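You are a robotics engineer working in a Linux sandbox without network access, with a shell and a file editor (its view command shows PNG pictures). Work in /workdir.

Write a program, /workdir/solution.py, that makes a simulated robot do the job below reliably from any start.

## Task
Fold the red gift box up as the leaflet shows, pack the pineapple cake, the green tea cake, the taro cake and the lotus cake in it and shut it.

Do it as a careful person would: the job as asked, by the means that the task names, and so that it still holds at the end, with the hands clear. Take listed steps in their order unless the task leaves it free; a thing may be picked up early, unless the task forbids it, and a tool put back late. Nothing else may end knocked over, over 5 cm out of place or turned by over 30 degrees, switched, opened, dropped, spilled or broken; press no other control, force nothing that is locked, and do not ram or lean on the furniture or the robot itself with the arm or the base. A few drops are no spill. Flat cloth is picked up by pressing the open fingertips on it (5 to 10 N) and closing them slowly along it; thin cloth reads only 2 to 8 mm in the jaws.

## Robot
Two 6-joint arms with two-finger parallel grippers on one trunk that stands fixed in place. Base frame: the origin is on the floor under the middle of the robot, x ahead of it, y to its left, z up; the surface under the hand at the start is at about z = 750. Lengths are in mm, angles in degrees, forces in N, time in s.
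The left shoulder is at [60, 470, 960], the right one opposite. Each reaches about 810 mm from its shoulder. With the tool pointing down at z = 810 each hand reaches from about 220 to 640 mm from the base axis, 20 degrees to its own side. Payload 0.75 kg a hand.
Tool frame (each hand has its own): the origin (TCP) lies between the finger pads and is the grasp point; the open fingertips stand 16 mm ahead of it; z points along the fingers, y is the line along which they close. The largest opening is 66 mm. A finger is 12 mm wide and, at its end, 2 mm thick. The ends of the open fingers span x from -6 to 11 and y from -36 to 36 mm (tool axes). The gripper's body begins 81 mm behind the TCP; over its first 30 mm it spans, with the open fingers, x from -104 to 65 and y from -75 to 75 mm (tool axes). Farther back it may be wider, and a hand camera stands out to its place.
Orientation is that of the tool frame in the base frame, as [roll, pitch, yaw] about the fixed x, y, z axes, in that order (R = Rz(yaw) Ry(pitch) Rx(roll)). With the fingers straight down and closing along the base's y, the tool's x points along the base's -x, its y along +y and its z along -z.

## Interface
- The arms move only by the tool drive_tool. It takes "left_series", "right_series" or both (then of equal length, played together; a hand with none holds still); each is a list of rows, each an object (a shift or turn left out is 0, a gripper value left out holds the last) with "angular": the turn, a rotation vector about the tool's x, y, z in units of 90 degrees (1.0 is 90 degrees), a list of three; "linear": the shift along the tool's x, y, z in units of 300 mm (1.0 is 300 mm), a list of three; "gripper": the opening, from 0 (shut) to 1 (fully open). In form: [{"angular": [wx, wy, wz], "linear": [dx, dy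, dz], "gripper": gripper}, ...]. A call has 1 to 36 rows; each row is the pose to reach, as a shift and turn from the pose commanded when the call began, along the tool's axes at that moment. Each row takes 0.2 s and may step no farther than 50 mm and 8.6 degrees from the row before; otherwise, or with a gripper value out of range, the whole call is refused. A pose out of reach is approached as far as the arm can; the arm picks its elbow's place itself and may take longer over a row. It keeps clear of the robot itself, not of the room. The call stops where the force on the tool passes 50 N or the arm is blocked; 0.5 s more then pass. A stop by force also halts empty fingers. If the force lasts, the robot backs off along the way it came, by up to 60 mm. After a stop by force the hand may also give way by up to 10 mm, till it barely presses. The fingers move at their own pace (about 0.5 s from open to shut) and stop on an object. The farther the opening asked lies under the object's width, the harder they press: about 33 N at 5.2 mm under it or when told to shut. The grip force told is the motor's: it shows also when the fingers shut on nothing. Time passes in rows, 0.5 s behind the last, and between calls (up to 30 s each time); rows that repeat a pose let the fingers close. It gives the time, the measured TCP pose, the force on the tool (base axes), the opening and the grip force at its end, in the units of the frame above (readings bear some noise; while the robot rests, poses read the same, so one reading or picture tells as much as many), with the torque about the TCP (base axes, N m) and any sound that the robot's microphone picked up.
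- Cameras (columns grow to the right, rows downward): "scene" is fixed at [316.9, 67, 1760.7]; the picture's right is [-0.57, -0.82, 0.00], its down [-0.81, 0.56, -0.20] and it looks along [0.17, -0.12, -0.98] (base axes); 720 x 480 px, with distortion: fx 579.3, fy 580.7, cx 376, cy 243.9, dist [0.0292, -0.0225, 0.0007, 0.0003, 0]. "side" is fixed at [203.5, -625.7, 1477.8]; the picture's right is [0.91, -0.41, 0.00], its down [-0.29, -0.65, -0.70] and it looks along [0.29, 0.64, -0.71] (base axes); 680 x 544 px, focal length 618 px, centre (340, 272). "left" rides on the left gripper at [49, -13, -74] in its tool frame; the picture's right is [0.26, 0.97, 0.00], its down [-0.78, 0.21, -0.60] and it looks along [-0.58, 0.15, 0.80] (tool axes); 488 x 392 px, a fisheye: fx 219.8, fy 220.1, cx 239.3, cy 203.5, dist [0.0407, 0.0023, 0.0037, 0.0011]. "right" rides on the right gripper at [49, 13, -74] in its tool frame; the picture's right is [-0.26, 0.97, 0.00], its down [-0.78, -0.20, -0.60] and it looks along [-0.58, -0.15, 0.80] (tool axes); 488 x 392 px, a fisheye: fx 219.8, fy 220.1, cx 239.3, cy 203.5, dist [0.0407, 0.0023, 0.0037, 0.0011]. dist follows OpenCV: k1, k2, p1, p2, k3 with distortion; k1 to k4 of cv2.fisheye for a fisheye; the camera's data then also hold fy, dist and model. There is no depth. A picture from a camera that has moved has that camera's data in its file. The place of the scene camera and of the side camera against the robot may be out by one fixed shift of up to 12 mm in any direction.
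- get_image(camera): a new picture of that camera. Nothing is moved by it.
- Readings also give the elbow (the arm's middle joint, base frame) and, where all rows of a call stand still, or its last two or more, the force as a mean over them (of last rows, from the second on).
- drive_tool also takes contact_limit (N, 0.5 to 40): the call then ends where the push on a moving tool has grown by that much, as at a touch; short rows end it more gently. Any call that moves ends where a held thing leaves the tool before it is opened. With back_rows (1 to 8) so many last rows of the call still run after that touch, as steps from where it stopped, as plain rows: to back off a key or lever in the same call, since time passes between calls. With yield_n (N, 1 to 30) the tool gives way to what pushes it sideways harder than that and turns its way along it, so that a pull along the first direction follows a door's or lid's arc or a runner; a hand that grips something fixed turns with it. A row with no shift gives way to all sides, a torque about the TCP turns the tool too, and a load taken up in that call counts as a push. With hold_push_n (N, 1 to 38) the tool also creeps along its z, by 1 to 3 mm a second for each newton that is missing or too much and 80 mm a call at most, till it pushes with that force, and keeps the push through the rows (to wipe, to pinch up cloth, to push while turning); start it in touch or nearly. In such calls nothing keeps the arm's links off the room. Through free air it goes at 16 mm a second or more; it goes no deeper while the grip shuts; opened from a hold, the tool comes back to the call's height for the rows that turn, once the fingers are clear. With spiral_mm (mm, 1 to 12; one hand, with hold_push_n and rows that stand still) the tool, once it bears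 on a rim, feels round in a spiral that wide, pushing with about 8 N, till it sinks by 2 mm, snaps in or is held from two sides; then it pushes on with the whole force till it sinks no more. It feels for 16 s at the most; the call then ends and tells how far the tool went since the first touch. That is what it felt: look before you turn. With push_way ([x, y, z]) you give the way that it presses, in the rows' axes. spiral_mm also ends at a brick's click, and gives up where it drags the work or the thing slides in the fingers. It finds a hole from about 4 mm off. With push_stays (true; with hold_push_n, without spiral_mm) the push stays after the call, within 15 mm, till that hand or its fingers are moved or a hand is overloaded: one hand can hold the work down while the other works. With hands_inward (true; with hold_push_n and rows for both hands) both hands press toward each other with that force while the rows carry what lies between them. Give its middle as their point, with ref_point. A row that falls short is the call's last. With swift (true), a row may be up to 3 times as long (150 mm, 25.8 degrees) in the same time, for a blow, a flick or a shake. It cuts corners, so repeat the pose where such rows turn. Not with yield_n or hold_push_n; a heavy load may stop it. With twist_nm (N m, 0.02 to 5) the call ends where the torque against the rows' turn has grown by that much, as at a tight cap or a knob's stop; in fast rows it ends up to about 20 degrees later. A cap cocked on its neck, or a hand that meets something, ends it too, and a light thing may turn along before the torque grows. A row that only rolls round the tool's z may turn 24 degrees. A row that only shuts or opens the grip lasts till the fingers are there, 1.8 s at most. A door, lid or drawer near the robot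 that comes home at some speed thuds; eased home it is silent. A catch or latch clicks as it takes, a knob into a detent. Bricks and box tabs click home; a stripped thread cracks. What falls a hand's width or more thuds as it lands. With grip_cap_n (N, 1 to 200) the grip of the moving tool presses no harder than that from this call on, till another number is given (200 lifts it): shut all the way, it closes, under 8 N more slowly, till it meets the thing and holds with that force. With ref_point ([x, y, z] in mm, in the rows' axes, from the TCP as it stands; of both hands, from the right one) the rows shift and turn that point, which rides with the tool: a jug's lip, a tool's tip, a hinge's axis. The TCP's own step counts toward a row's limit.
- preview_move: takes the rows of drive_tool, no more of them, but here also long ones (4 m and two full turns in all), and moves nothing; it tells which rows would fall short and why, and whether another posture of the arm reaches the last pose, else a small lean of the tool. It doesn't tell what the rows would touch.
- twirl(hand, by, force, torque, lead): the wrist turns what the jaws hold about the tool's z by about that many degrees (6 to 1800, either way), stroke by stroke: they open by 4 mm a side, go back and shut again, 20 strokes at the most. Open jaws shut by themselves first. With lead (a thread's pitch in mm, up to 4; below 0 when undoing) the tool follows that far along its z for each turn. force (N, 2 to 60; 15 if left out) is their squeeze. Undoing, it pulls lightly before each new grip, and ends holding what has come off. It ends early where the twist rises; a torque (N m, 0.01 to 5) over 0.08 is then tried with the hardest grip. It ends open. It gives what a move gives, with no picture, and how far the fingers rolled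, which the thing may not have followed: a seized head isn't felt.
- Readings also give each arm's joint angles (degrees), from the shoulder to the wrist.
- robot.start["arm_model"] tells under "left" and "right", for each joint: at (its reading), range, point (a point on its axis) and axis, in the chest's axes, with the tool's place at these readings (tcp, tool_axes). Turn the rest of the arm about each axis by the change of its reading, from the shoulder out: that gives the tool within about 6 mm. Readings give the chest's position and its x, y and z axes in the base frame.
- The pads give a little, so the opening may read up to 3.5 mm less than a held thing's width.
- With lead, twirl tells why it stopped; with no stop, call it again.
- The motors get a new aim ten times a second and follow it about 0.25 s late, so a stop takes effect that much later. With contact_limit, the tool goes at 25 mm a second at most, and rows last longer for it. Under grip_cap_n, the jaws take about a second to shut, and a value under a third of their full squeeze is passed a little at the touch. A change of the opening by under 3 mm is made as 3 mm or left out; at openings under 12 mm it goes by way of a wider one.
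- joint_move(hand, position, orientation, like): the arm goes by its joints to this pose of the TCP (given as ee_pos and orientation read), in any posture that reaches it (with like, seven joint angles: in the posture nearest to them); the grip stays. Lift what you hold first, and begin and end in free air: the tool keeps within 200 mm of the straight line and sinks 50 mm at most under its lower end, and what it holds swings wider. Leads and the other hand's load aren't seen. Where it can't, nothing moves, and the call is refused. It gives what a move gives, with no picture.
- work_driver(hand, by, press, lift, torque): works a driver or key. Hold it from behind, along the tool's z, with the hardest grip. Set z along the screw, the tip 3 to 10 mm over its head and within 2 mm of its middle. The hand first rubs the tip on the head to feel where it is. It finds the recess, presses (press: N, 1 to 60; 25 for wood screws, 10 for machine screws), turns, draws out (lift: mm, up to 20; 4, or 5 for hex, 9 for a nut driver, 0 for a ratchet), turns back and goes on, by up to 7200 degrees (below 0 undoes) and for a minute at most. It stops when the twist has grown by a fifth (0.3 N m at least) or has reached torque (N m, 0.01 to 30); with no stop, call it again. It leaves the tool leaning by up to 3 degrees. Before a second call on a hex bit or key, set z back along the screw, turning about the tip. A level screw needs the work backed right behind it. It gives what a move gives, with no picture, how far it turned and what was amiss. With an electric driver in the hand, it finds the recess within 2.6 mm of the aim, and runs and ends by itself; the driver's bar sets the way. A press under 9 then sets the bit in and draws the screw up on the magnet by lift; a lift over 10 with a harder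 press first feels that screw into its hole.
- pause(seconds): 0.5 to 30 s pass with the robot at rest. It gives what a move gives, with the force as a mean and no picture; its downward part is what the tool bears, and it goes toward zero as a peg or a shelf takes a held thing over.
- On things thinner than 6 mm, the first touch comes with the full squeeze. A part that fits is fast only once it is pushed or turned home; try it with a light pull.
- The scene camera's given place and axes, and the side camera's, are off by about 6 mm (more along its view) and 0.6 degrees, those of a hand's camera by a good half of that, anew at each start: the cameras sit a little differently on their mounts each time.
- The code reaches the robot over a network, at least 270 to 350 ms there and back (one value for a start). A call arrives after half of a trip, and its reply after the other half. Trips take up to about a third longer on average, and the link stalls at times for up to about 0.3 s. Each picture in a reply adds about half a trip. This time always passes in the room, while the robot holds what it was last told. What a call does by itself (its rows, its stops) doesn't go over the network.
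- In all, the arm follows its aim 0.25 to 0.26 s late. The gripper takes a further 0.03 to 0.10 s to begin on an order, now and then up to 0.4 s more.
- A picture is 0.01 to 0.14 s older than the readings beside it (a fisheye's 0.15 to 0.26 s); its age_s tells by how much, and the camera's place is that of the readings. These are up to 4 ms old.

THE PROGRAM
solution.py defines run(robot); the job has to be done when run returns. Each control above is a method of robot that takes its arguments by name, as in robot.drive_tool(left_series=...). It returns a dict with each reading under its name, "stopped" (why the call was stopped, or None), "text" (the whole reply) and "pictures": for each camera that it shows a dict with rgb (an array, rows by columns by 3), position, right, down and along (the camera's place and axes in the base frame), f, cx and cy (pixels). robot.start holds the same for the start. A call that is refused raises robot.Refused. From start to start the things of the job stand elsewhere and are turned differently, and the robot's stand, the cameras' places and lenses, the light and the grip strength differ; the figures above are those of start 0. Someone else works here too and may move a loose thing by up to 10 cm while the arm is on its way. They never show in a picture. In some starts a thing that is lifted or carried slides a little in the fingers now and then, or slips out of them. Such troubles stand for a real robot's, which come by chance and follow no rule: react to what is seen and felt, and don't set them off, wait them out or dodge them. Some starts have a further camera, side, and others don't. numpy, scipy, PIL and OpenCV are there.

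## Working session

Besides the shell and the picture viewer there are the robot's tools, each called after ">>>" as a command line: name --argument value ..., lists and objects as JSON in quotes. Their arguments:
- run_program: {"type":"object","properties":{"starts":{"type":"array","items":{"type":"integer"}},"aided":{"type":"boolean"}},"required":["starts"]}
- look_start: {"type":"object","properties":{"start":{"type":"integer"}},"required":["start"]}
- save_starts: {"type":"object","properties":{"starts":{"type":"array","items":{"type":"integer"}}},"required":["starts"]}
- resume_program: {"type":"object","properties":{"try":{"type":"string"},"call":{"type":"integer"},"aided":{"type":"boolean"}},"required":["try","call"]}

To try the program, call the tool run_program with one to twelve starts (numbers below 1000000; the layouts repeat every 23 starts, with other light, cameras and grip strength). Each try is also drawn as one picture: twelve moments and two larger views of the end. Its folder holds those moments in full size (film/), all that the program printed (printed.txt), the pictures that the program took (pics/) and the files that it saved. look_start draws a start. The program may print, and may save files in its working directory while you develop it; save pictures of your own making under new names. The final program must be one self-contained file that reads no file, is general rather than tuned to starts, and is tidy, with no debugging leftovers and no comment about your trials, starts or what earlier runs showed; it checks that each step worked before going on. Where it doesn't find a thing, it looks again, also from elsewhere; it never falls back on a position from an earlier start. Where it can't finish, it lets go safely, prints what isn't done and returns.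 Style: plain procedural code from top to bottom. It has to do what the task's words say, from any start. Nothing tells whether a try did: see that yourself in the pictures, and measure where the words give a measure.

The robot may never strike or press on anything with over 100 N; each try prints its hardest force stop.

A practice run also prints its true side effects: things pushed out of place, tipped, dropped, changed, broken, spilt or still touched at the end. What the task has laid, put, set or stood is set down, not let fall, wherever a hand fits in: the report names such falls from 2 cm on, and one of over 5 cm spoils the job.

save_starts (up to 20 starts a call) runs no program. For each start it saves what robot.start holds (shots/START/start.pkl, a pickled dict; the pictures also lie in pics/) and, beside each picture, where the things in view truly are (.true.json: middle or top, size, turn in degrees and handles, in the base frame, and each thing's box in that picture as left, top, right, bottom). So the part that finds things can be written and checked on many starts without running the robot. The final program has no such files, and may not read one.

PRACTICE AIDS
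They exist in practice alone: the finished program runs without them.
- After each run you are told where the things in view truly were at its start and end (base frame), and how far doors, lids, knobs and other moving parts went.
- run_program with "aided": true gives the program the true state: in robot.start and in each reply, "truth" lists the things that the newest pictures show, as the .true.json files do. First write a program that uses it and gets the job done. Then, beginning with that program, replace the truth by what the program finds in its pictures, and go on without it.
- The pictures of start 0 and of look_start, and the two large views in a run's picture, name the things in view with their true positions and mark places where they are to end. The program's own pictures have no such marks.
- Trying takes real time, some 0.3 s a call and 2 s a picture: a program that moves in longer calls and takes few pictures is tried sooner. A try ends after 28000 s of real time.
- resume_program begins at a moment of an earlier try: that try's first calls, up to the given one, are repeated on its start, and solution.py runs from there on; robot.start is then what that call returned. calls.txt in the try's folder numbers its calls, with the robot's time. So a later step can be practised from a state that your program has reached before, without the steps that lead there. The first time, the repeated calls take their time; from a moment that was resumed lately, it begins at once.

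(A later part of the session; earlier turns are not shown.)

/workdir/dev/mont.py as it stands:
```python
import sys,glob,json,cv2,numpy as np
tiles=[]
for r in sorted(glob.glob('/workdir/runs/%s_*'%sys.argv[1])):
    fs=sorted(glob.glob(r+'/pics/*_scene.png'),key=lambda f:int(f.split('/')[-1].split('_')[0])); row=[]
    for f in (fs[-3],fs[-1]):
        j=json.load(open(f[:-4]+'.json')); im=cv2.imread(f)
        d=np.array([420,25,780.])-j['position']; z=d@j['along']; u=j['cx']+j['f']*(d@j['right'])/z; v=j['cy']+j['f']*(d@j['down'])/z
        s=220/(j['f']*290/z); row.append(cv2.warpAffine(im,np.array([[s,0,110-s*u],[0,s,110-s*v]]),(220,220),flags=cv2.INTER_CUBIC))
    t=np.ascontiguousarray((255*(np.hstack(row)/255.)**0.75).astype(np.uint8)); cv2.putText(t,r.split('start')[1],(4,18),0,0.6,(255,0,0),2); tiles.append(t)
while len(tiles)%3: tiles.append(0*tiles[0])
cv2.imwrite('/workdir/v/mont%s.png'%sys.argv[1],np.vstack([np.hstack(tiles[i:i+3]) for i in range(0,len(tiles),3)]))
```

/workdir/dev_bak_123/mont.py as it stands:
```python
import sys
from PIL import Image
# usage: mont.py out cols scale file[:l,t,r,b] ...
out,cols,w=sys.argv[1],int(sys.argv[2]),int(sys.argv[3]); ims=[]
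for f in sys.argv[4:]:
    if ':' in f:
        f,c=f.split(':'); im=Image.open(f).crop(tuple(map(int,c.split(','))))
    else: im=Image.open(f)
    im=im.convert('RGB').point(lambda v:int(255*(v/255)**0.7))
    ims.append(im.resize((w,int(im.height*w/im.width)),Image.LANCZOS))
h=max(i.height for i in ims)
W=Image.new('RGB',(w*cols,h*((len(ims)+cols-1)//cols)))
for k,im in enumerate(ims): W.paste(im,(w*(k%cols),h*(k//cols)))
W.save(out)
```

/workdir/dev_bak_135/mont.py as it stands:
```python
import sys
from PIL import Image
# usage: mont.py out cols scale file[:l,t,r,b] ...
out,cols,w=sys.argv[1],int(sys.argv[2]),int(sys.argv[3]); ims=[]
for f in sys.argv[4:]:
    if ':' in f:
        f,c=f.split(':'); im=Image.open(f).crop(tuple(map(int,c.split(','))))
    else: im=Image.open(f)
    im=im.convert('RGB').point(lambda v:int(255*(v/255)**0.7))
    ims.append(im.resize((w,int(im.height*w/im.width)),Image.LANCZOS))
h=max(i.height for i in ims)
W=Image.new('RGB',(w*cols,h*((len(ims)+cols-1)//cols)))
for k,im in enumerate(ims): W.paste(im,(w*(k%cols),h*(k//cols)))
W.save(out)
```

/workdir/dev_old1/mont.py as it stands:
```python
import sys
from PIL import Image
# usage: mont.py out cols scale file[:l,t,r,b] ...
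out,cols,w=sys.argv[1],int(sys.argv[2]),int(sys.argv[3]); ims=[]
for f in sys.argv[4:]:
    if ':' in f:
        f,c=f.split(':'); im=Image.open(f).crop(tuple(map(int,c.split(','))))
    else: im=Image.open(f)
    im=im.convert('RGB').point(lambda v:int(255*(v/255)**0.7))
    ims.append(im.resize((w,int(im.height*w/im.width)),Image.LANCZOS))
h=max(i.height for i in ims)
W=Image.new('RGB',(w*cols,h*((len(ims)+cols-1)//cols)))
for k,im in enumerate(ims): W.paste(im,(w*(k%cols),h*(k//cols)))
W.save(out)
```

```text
truly, parts that move: red gift box left wall top turns from 90 (shut) to 0 (open) degrees: 0 at the start, -2.6 to 94.9 on the way, 92.5 at the end; red gift box left outer wall turns from 90 (shut) to 0 (open) degrees: -0 at the start, -0 to 90.6 on the way, 89.5 at the end; red gift box left inner wall turns from 90 (shut) to 0 (open) degrees: 0 at the start, 0 to 132.9 on the way, 86.7 at the end; red gift box left front ear turns from 90 (shut) to 0 (open) degrees: -0 at the start, -48.8 to 153.2 on the way, 89.5 at the end; red gift box right lid wing turns from 90 (shut) to 0 (open) degrees: 0 at the start, -1 to 100.4 on the way, 88.8 at the end; red gift box left back ear turns from 90 (shut) to 0 (open) degrees: 0 at the start, -63.6 to 162.2 on the way, 89.5 at the end; red gift box right back ear turns from 90 (shut) to 0 (open) degrees: 0 at the start, -34.6 to 167.5 on the way, 89.5 at the end; red gift box lid turns from 90 (shut) to 0 (open) degrees: -0 at the start, -95.8 to 91.5 on the way, 91.5 at the end
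The box is folded, packed and shut.

start 1120: the program ran to its end; ended at 1259 s after 601 calls; force stops 0; side effects: none; picture: runs/206_start1120/film.png
truly, at the start (base frame, mm): red gift box middle [389.0, 74.0, 755.0], turned -69.0 degrees; pineapple cake middle [522.0, 362.0, 764.0], turned -121.0 degrees; red gift box inside top [393.0, 75.0, 756.0], turned -69.0 degrees; green tea cake middle [572.0, 295.0, 764.0], turned 176.0 degrees; taro cake middle [611.0, -94.0, 764.0], turned 42.0 degrees; lotus cake middle [655.0, -180.0, 764.0], turned 140.0 degrees; red gift box left outer wall middle [347.0, 181.0, 755.0], turned to -0.0 degrees (shut 90.0, open 0.0); red gift box left wall top middle [337.0, 209.0, 755.0], turned to 0.0 degrees (shut 90.0, open 0.0); red gift box left front ear middle [276.0, 146.0, 755.0], turned to -0.0 degrees (shut 90.0, open 0.0); red gift box left inner wall middle [326.0, 236.0, 755.0], turned to 0.0 degrees (shut 90.0, open 0.0); red gift box left back ear middle [424.0, 204.0, 755.0], turned to 0.0 degrees (shut 90.0, open 0.0); red gift box front wall middle [314.0, 45.0, 755.0], turned to 0.0 degrees (shut 90.0, open 0.0); red gift box back wall middle [464.0, 103.0, 755.0], turned to -0.0 degrees (shut 90.0, open 0.0); red gift box left lid wing middle [504.0, 221.0, 755.0], turned to 0.0 degrees (shut 90.0, open 0.0); red gift box lid middle [538.0, 131.0, 755.0], turned to -0.0 degrees (shut 90.0, open 0.0); red gift box right front ear middle [354.0, -56.0, 755.0], turned to -0.0 degrees (shut 90.0, open 0.0)
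truly, at the end (base frame, mm): red gift box left wall top middle [421.0, -65.0, 808.0], turned to 92.8 degrees (shut 90.0, open 0.0); red gift box right wall top middle [426.0, 105.0, 808.0], turned to 93.0 degrees (shut 90.0, open 0.0); red gift box left outer wall middle [421.0, -69.0, 782.0], turned to 89.5 degrees (shut 90.0, open 0.0); red gift box left lid wing middle [421.0, -58.0, 786.0], turned to 88.8 degrees (shut 90.0, open 0.0); red gift box left inner wall middle [421.0, -62.0, 782.0], turned to 86.4 degrees (shut 90.0, open 0.0); red gift box right outer wall middle [426.0, 108.0, 782.0], turned to 89.5 degrees (shut 90.0, open 0.0); red gift box right lid wing middle [425.0, 97.0, 786.0], turned to 88.8 degrees (shut 90.0, open 0.0); red gift box right inner wall middle [426.0, 101.0, 782.0], turned to 86.2 degrees (shut 90.0, open 0.0); red gift box lid middle [423.0, 20.0, 806.0], turned to 91.5 degrees (shut 90.0, open 0.0); red gift box back wall middle [370.0, 21.0, 782.0], turned to 91.0 degrees (shut 90.0, open 0.0); red gift box front wall middle [478.0, 18.0, 781.0], turned to 89.4 degrees (shut 90.0, open 0.0); leaflet middle [823.0, 109.0, 886.0], turned -82.0 degrees
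truly, parts that move: red gift box left outer wall turns from 90 (shut) to 0 (open) degrees: -0 at the start, -0 to 90.5 on the way, 89.5 at the end; red gift box left wall top turns from 90 (shut) to 0 (open) degrees: 0 at the start, -0.4 to 94.8 on the way, 92.8 at the end; red gift box left front ear turns from 90 (shut) to 0 (open) degrees: -0 at the start, -48.7 to 155.4 on the way, 89.5 at the end; red gift box left inner wall turns from 90 (shut) to 0 (open) degrees: 0 at the start, -0.1 to 102 on the way, 86.4 at the end; red gift box left back ear turns from 90 (shut) to 0 (open) degrees: 0 at the start, -34.1 to 161.1 on the way, 89.5 at the end; red gift box front wall turns from 90 (shut) to 0 (open) degrees: 0 at the start, 0 to 152.8 on the way, 89.4 at the end; red gift box back wall turns from 90 (shut) to 0 (open) degrees: -0 at the start, -0 to 160.1 on the way, 91 at the end; red gift box left lid wing turns from 90 (shut) to 0 (open) degrees: 0 at the start, 0 to 91.4 on the way, 88.8 at the end
The box is folded, packed and shut.

start 1121: the program ran to its end; ended at 1347 s after 643 calls; force stops 0; side effects: none; picture: runs/206_start1121/film.png
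truly, at the start (base frame, mm): red gift box middle [398.0, -68.0, 746.0], turned -11.0 degrees; pineapple cake middle [503.0, 246.0, 756.0], turned 95.0 degrees; red gift box inside top [399.0, -64.0, 748.0], turned -11.0 degrees; green tea cake middle [463.0, 370.0, 756.0], turned -115.0 degrees; taro cake middle [356.0, -219.0, 756.0], turned -178.0 degrees; lotus cake middle [415.0, -295.0, 756.0], turned 73.0 degrees; red gift box left lid wing middle [333.0, 108.0, 746.0], turned to 0.0 degrees (shut 90.0, open 0.0); red gift box left back ear middle [306.0, 30.0, 746.0], turned to 0.0 degrees (shut 90.0, open 0.0); red gift box lid middle [427.0, 89.0, 746.0], turned to -0.0 degrees (shut 90.0, open 0.0); red gift box tuck flap middle [441.0, 163.0, 746.0], turned to -0.0 degrees (shut 90.0, open 0.0); red gift box back wall middle [413.0, 12.0, 746.0], turned to -0.0 degrees (shut 90.0, open 0.0); red gift box left outer wall middle [285.0, -47.0, 746.0], turned to -0.0 degrees (shut 90.0, open 0.0); red gift box left wall top middle [256.0, -41.0, 746.0], turned to 0.0 degrees (shut 90.0, open 0.0); red gift box right lid wing middle [522.0, 73.0, 746.0], turned to 0.0 degrees (shut 90.0, open 0.0); red gift box left inner wall middle [227.0, -36.0, 746.0], turned to 0.0 degrees (shut 90.0, open 0.0); red gift box right back ear middle [519.0, -10.0, 746.0], turned to 0.0 degrees (shut 90.0, open 0.0)
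truly, at the end (base frame, mm): red gift box right wall top middle [423.0, 106.0, 799.0], turned to 92.7 degrees (shut 90.0, open 0.0); red gift box left wall top middle [424.0, -65.0, 799.0], turned to 93.5 degrees (shut 90.0, open 0.0); red gift box right outer wall middle [423.0, 109.0, 773.0], turned to 89.5 degrees (shut 90.0, open 0.0); red gift box right lid wing middle [423.0, 98.0, 778.0], turned to 88.8 degrees (shut 90.0, open 0.0); red gift box right inner wall middle [423.0, 102.0, 773.0], turned to 86.5 degrees (shut 90.0, open 0.0); red gift box left outer wall middle [424.0, -68.0, 773.0], turned to 89.5 degrees (shut 90.0, open 0.0); red gift box left lid wing middle [424.0, -57.0, 778.0], turned to 88.8 degrees (shut 90.0, open 0.0); red gift box left inner wall middle [424.0, -61.0, 773.0], turned to 85.8 degrees (shut 90.0, open 0.0); red gift box lid middle [423.0, 20.0, 797.0], turned to 91.5 degrees (shut 90.0, open 0.0); red gift box back wall middle [370.0, 20.0, 773.0], turned to 91.0 degrees (shut 90.0, open 0.0); red gift box tuck flap middle [475.0, 21.0, 771.0], turned to 88.0 degrees (shut 90.0, open 0.0); red gift box front wall middle [478.0, 21.0, 772.0], turned to 89.4 degrees (shut 90.0, open 0.0); leaflet middle [775.0, 197.0, 877.0], turned -88.0 degrees
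truly, parts that move: red gift box left lid wing turns from 90 (shut) to 0 (open) degrees: 0 at the start, 0 to 95.9 on the way, 88.8 at the end; red gift box left back ear turns from 90 (shut) to 0 (open) degrees: 0 at the start, -33.9 to 158.9 on the way, 89.5 at the end; red gift box lid turns from 90 (shut) to 0 (open) degrees: -0 at the start, -93.5 to 91.5 on the way, 91.5 at the end; red gift box tuck flap turns from 90 (shut) to 0 (open) degrees: -0 at the start, -1.5 to 112.2 on the way, 88 at the end; red gift box back wall turns from 90 (shut) to 0 (open) degrees: -0 at the start, -0 to 156.8 on the way, 91 at the end; red gift box left outer wall turns from 90 (shut) to 0 (open) degrees: -0 at the start, -0 to 90.6 on the way, 89.5 at the end; red gift box left wall top turns from 90 (shut) to 0 (open) degrees: 0 at the start, -2.5 to 95 on the way, 93.5 at the end; red gift box right lid wing turns from 90 (shut) to 0 (open) degrees: 0 at the start, 0 to 97.7 on the way, 88.8 at the end
The box is folded, packed and shut.

start 1122: the program ran to its end; ended at 1340 s after 631 calls; force stops 0; side effects: none; picture: runs/206_start1122/film.png
truly, at the start (base frame, mm): red gift box middle [437.0, -1.0, 752.0], turned 57.0 degrees; pineapple cake middle [522.0, 307.0, 761.0], turned 39.0 degrees; red gift box inside top [434.0, 1.0, 753.0], turned 57.0 degrees; green tea cake middle [449.0, 216.0, 761.0], turned -158.0 degrees; taro cake middle [458.0, -402.0, 761.0], turned -172.0 degrees; lotus cake middle [275.0, -227.0, 761.0], turned 37.0 degrees; red gift box left inner wall middle [343.0, -147.0, 752.0], turned to 0.0 degrees (shut 90.0, open 0.0); red gift box left front ear middle [445.0, -135.0, 752.0], turned to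 -0.0 degrees (shut 90.0, open 0.0); red gift box left wall top middle [358.0, -122.0, 752.0], turned to 0.0 degrees (shut 90.0, open 0.0); red gift box lid middle [303.0, 86.0, 752.0], turned to -0.0 degrees (shut 90.0, open 0.0); red gift box right lid wing middle [354.0, 167.0, 752.0], turned to 0.0 degrees (shut 90.0, open 0.0); red gift box left outer wall middle [375.0, -97.0, 752.0], turned to -0.0 degrees (shut 90.0, open 0.0); red gift box back wall middle [369.0, 43.0, 752.0], turned to -0.0 degrees (shut 90.0, open 0.0); red gift box tuck flap middle [240.0, 127.0, 752.0], turned to -0.0 degrees (shut 90.0, open 0.0); red gift box right back ear middle [429.0, 133.0, 752.0], turned to 0.0 degrees (shut 90.0, open 0.0); red gift box left lid wing middle [250.0, 5.0, 752.0], turned to 0.0 degrees (shut 90.0, open 0.0)
truly, at the end (base frame, mm): red gift box right wall top middle [421.0, 109.0, 805.0], turned to 93.2 degrees (shut 90.0, open 0.0); red gift box left wall top middle [421.0, -61.0, 805.0], turned to 93.1 degrees (shut 90.0, open 0.0); red gift box right outer wall middle [421.0, 112.0, 779.0], turned to 89.5 degrees (shut 90.0, open 0.0); red gift box right lid wing middle [421.0, 101.0, 783.0], turned to 88.8 degrees (shut 90.0, open 0.0); red gift box left outer wall middle [421.0, -65.0, 779.0], turned to 89.5 degrees (shut 90.0, open 0.0); red gift box left lid wing middle [420.0, -54.0, 783.0], turned to 88.8 degrees (shut 90.0, open 0.0); red gift box right inner wall middle [421.0, 105.0, 779.0], turned to 86.0 degrees (shut 90.0, open 0.0); red gift box left inner wall middle [421.0, -58.0, 779.0], turned to 86.1 degrees (shut 90.0, open 0.0); red gift box lid middle [420.0, 24.0, 803.0], turned to 91.5 degrees (shut 90.0, open 0.0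); red gift box back wall middle [367.0, 24.0, 779.0], turned to 91.0 degrees (shut 90.0, open 0.0); red gift box front wall middle [475.0, 24.0, 778.0], turned to 89.4 degrees (shut 90.0, open 0.0); leaflet middle [770.0, -132.0, 883.0], turned -103.0 degrees
truly, parts that move: red gift box left inner wall turns from 90 (shut) to 0 (open) degrees: 0 at the start, -0.3 to 109.1 on the way, 86.1 at the end; red gift box left front ear turns from 90 (shut) to 0 (open) degrees: -0 at the start, -58.8 to 153.2 on the way, 89.5 at the end; red gift box left wall top turns from 90 (shut) to 0 (open) degrees: 0 at the start, -0.2 to 95 on the way, 93.1 at the end; red gift box lid turns from 90 (shut) to 0 (open) degrees: -0 at the start, -99.5 to 91.5 on the way, 91.5 at the end; red gift box right lid wing turns from 90 (shut) to 0 (open) degrees: 0 at the start, 0 to 91.2 on the way, 88.8 at the end; red gift box left outer wall turns from 90 (shut) to 0 (open) degrees: -0 at the start, -0 to 90.5 on the way, 89.5 at the end; red gift box back wall turns from 90 (shut) to 0 (open) degrees: -0 at the start, -0 to 160.1 on the way, 91 at the end; red gift box tuck flap turns from 90 (shut) to 0 (open) degrees: -0 at the start, -1.5 to 109 on the way, 88 at the end
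pack: the taro cake isn't in the fingers
The box is folded, packed and shut.
```

```bash
cd /workdir && md5sum solution.py && wc -l solution.py && python3 /workdir/dev/mont.py 206 && ls -la v/mont206.png
```

```text
c6beabda826b821742c0d2459532070f  solution.py
1938 solution.py
-rw-r--r-- 1 agent agent 1540303 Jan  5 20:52 v/mont206.png
```

View /workdir/v/mont206.png

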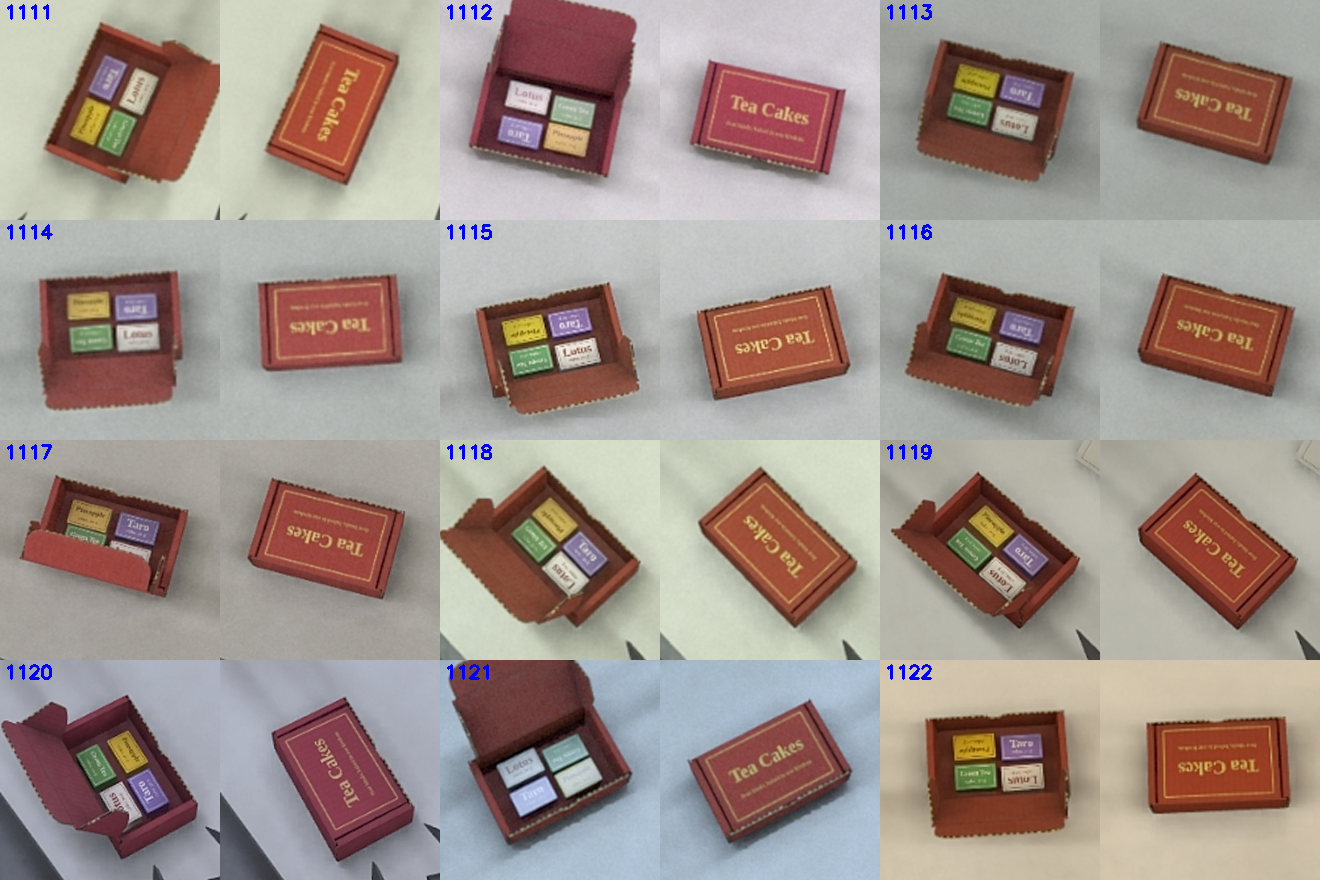

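```bash
cd /workdir && python3 -m py_compile solution.py && echo compiled; grep -nE "^(import|from) " solution.py; echo ---files; grep -nE "open\(|imwrite|imread|np\.save|np\.load|pickle|\.save\(|truth" solution.py; echo ---words; grep -niE "debug|trial|\btry [0-9]|run [0-9]|start [0-9]|todo|earlier run|practice|aided" solution.py; echo ---prints; grep -n "print(" solution.py; python3 -m pyflakes solution.py 2>/dev/null; tail -n 70 solution.py
```

```text
compiled
7:import contextlib
8:import itertools
9:import operator
10:import re
12:import cv2
13:import numpy as np
14:from scipy.optimize import least_squares
15:from scipy.spatial.transform import Rotation as Rot
---files
---words
---prints
464:        print("%s: %s" % (step.__name__, why))
1936:        print("Not done: %s." % "; ".join(map(FIRST, job)))
1938:        print("The box is folded, packed and shut.")


def pack_cakes():
    """Pack the cakes in the task's order, each in the half of the box that is nearer to it."""
    look()
    from_right = sorted(TINTS, key=lambda name: STATE["cakes"][name][0][1, 3])
    rows = {-30: [-17, 25], 30: [-17, 25]}
    for name in TINTS:
        u = -30 if name in from_right[:2] else 30
        v = rows[u].pop(0)
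        for _ in range(4):
            attempt(pack, name, u, v)
            if packed(u, v):
                break
            find_cakes([name])
        else:
            raise Trouble("the %s cake isn't packed" % name)


def fold_flaps(bend):
    """Get the lid ready to be shut: leaning back, with its wings in and its tuck flap creased by that many degrees."""
    goal, worked = level(max(430, STATE["bench"][0, 3]), 25, STATE["box"][2, 3], np.pi / 2), []
    for _ in range(14):
        folds = STATE["folds"]
        wings = [(hand, name) for hand, name in zip(HANDS, ("wing+", "wing-")) if folds[name] < 87 - 15 * worked.count(name)]
        if away(goal) > 19:
            attempt(bring, goal)
            look()
        elif folds["lid"] >= 68:
            return
        elif folds["lid"] > 0:
            attempt(turn_tuck, (48, 236, 12), (-72, 80), (-18, 42))
            look("lid tuck")
        elif wings and folds["tuck"] < 25:
            worked += [wings[0][1]] * attempt(work_wing, *wings[0])
            look("lid", wings[0][1])
        elif folds["tuck"] < max(35, bend - 53 - 18 * worked.count("tuck")):
            worked += ["tuck"] * attempt(turn_tuck, (0, 221, 68), (60 - bend, bend), (-30, bend - 53))
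            look("lid tuck")
        else:
            return
    raise Trouble("the lid's flaps don't stay folded")


def shut_lid():
    """Tuck the lid in and press it down; while it comes up again, crease its flap anew and try once more."""
    for bend, fold in ((113, 110), (122, 112), (128, 116), (110, 120)):
        fold_flaps(bend)
        pressed = attempt(work_lid, fold)
        look("lid tuck")
        if pressed and STATE["folds"]["lid"] > 81:
            return
    raise Trouble("the lid doesn't stay shut")


def run(robot):
    """Do the steps of the job in order, and say what is left where one of them fails."""
    job = [("find the flat box", find_blank), ("find the cakes and make room", clear_bench),
           ("bring the flat box to hand", place_blank),
           ("raise the front wall", raise_wall, "front"), ("raise the back wall", raise_wall, "back"),
           ("turn the left ears in", fold_ears, "left", "+"), ("turn the right ears in", fold_ears, "right", "-"),
           ("roll the left side wall in", fold_side, "left", "+"), ("roll the right side wall in", fold_side, "right", "-"),
           ("press the side walls home", press_tops), ("pack the cakes", pack_cakes), ("shut the lid", shut_lid)]
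    begin(robot)
    while job and attempt(*job[0][1:]):
        job.pop(0)
    if job:
        print("Not done: %s." % "; ".join(map(FIRST, job)))
    else:
        print("The box is folded, packed and shut.")
```

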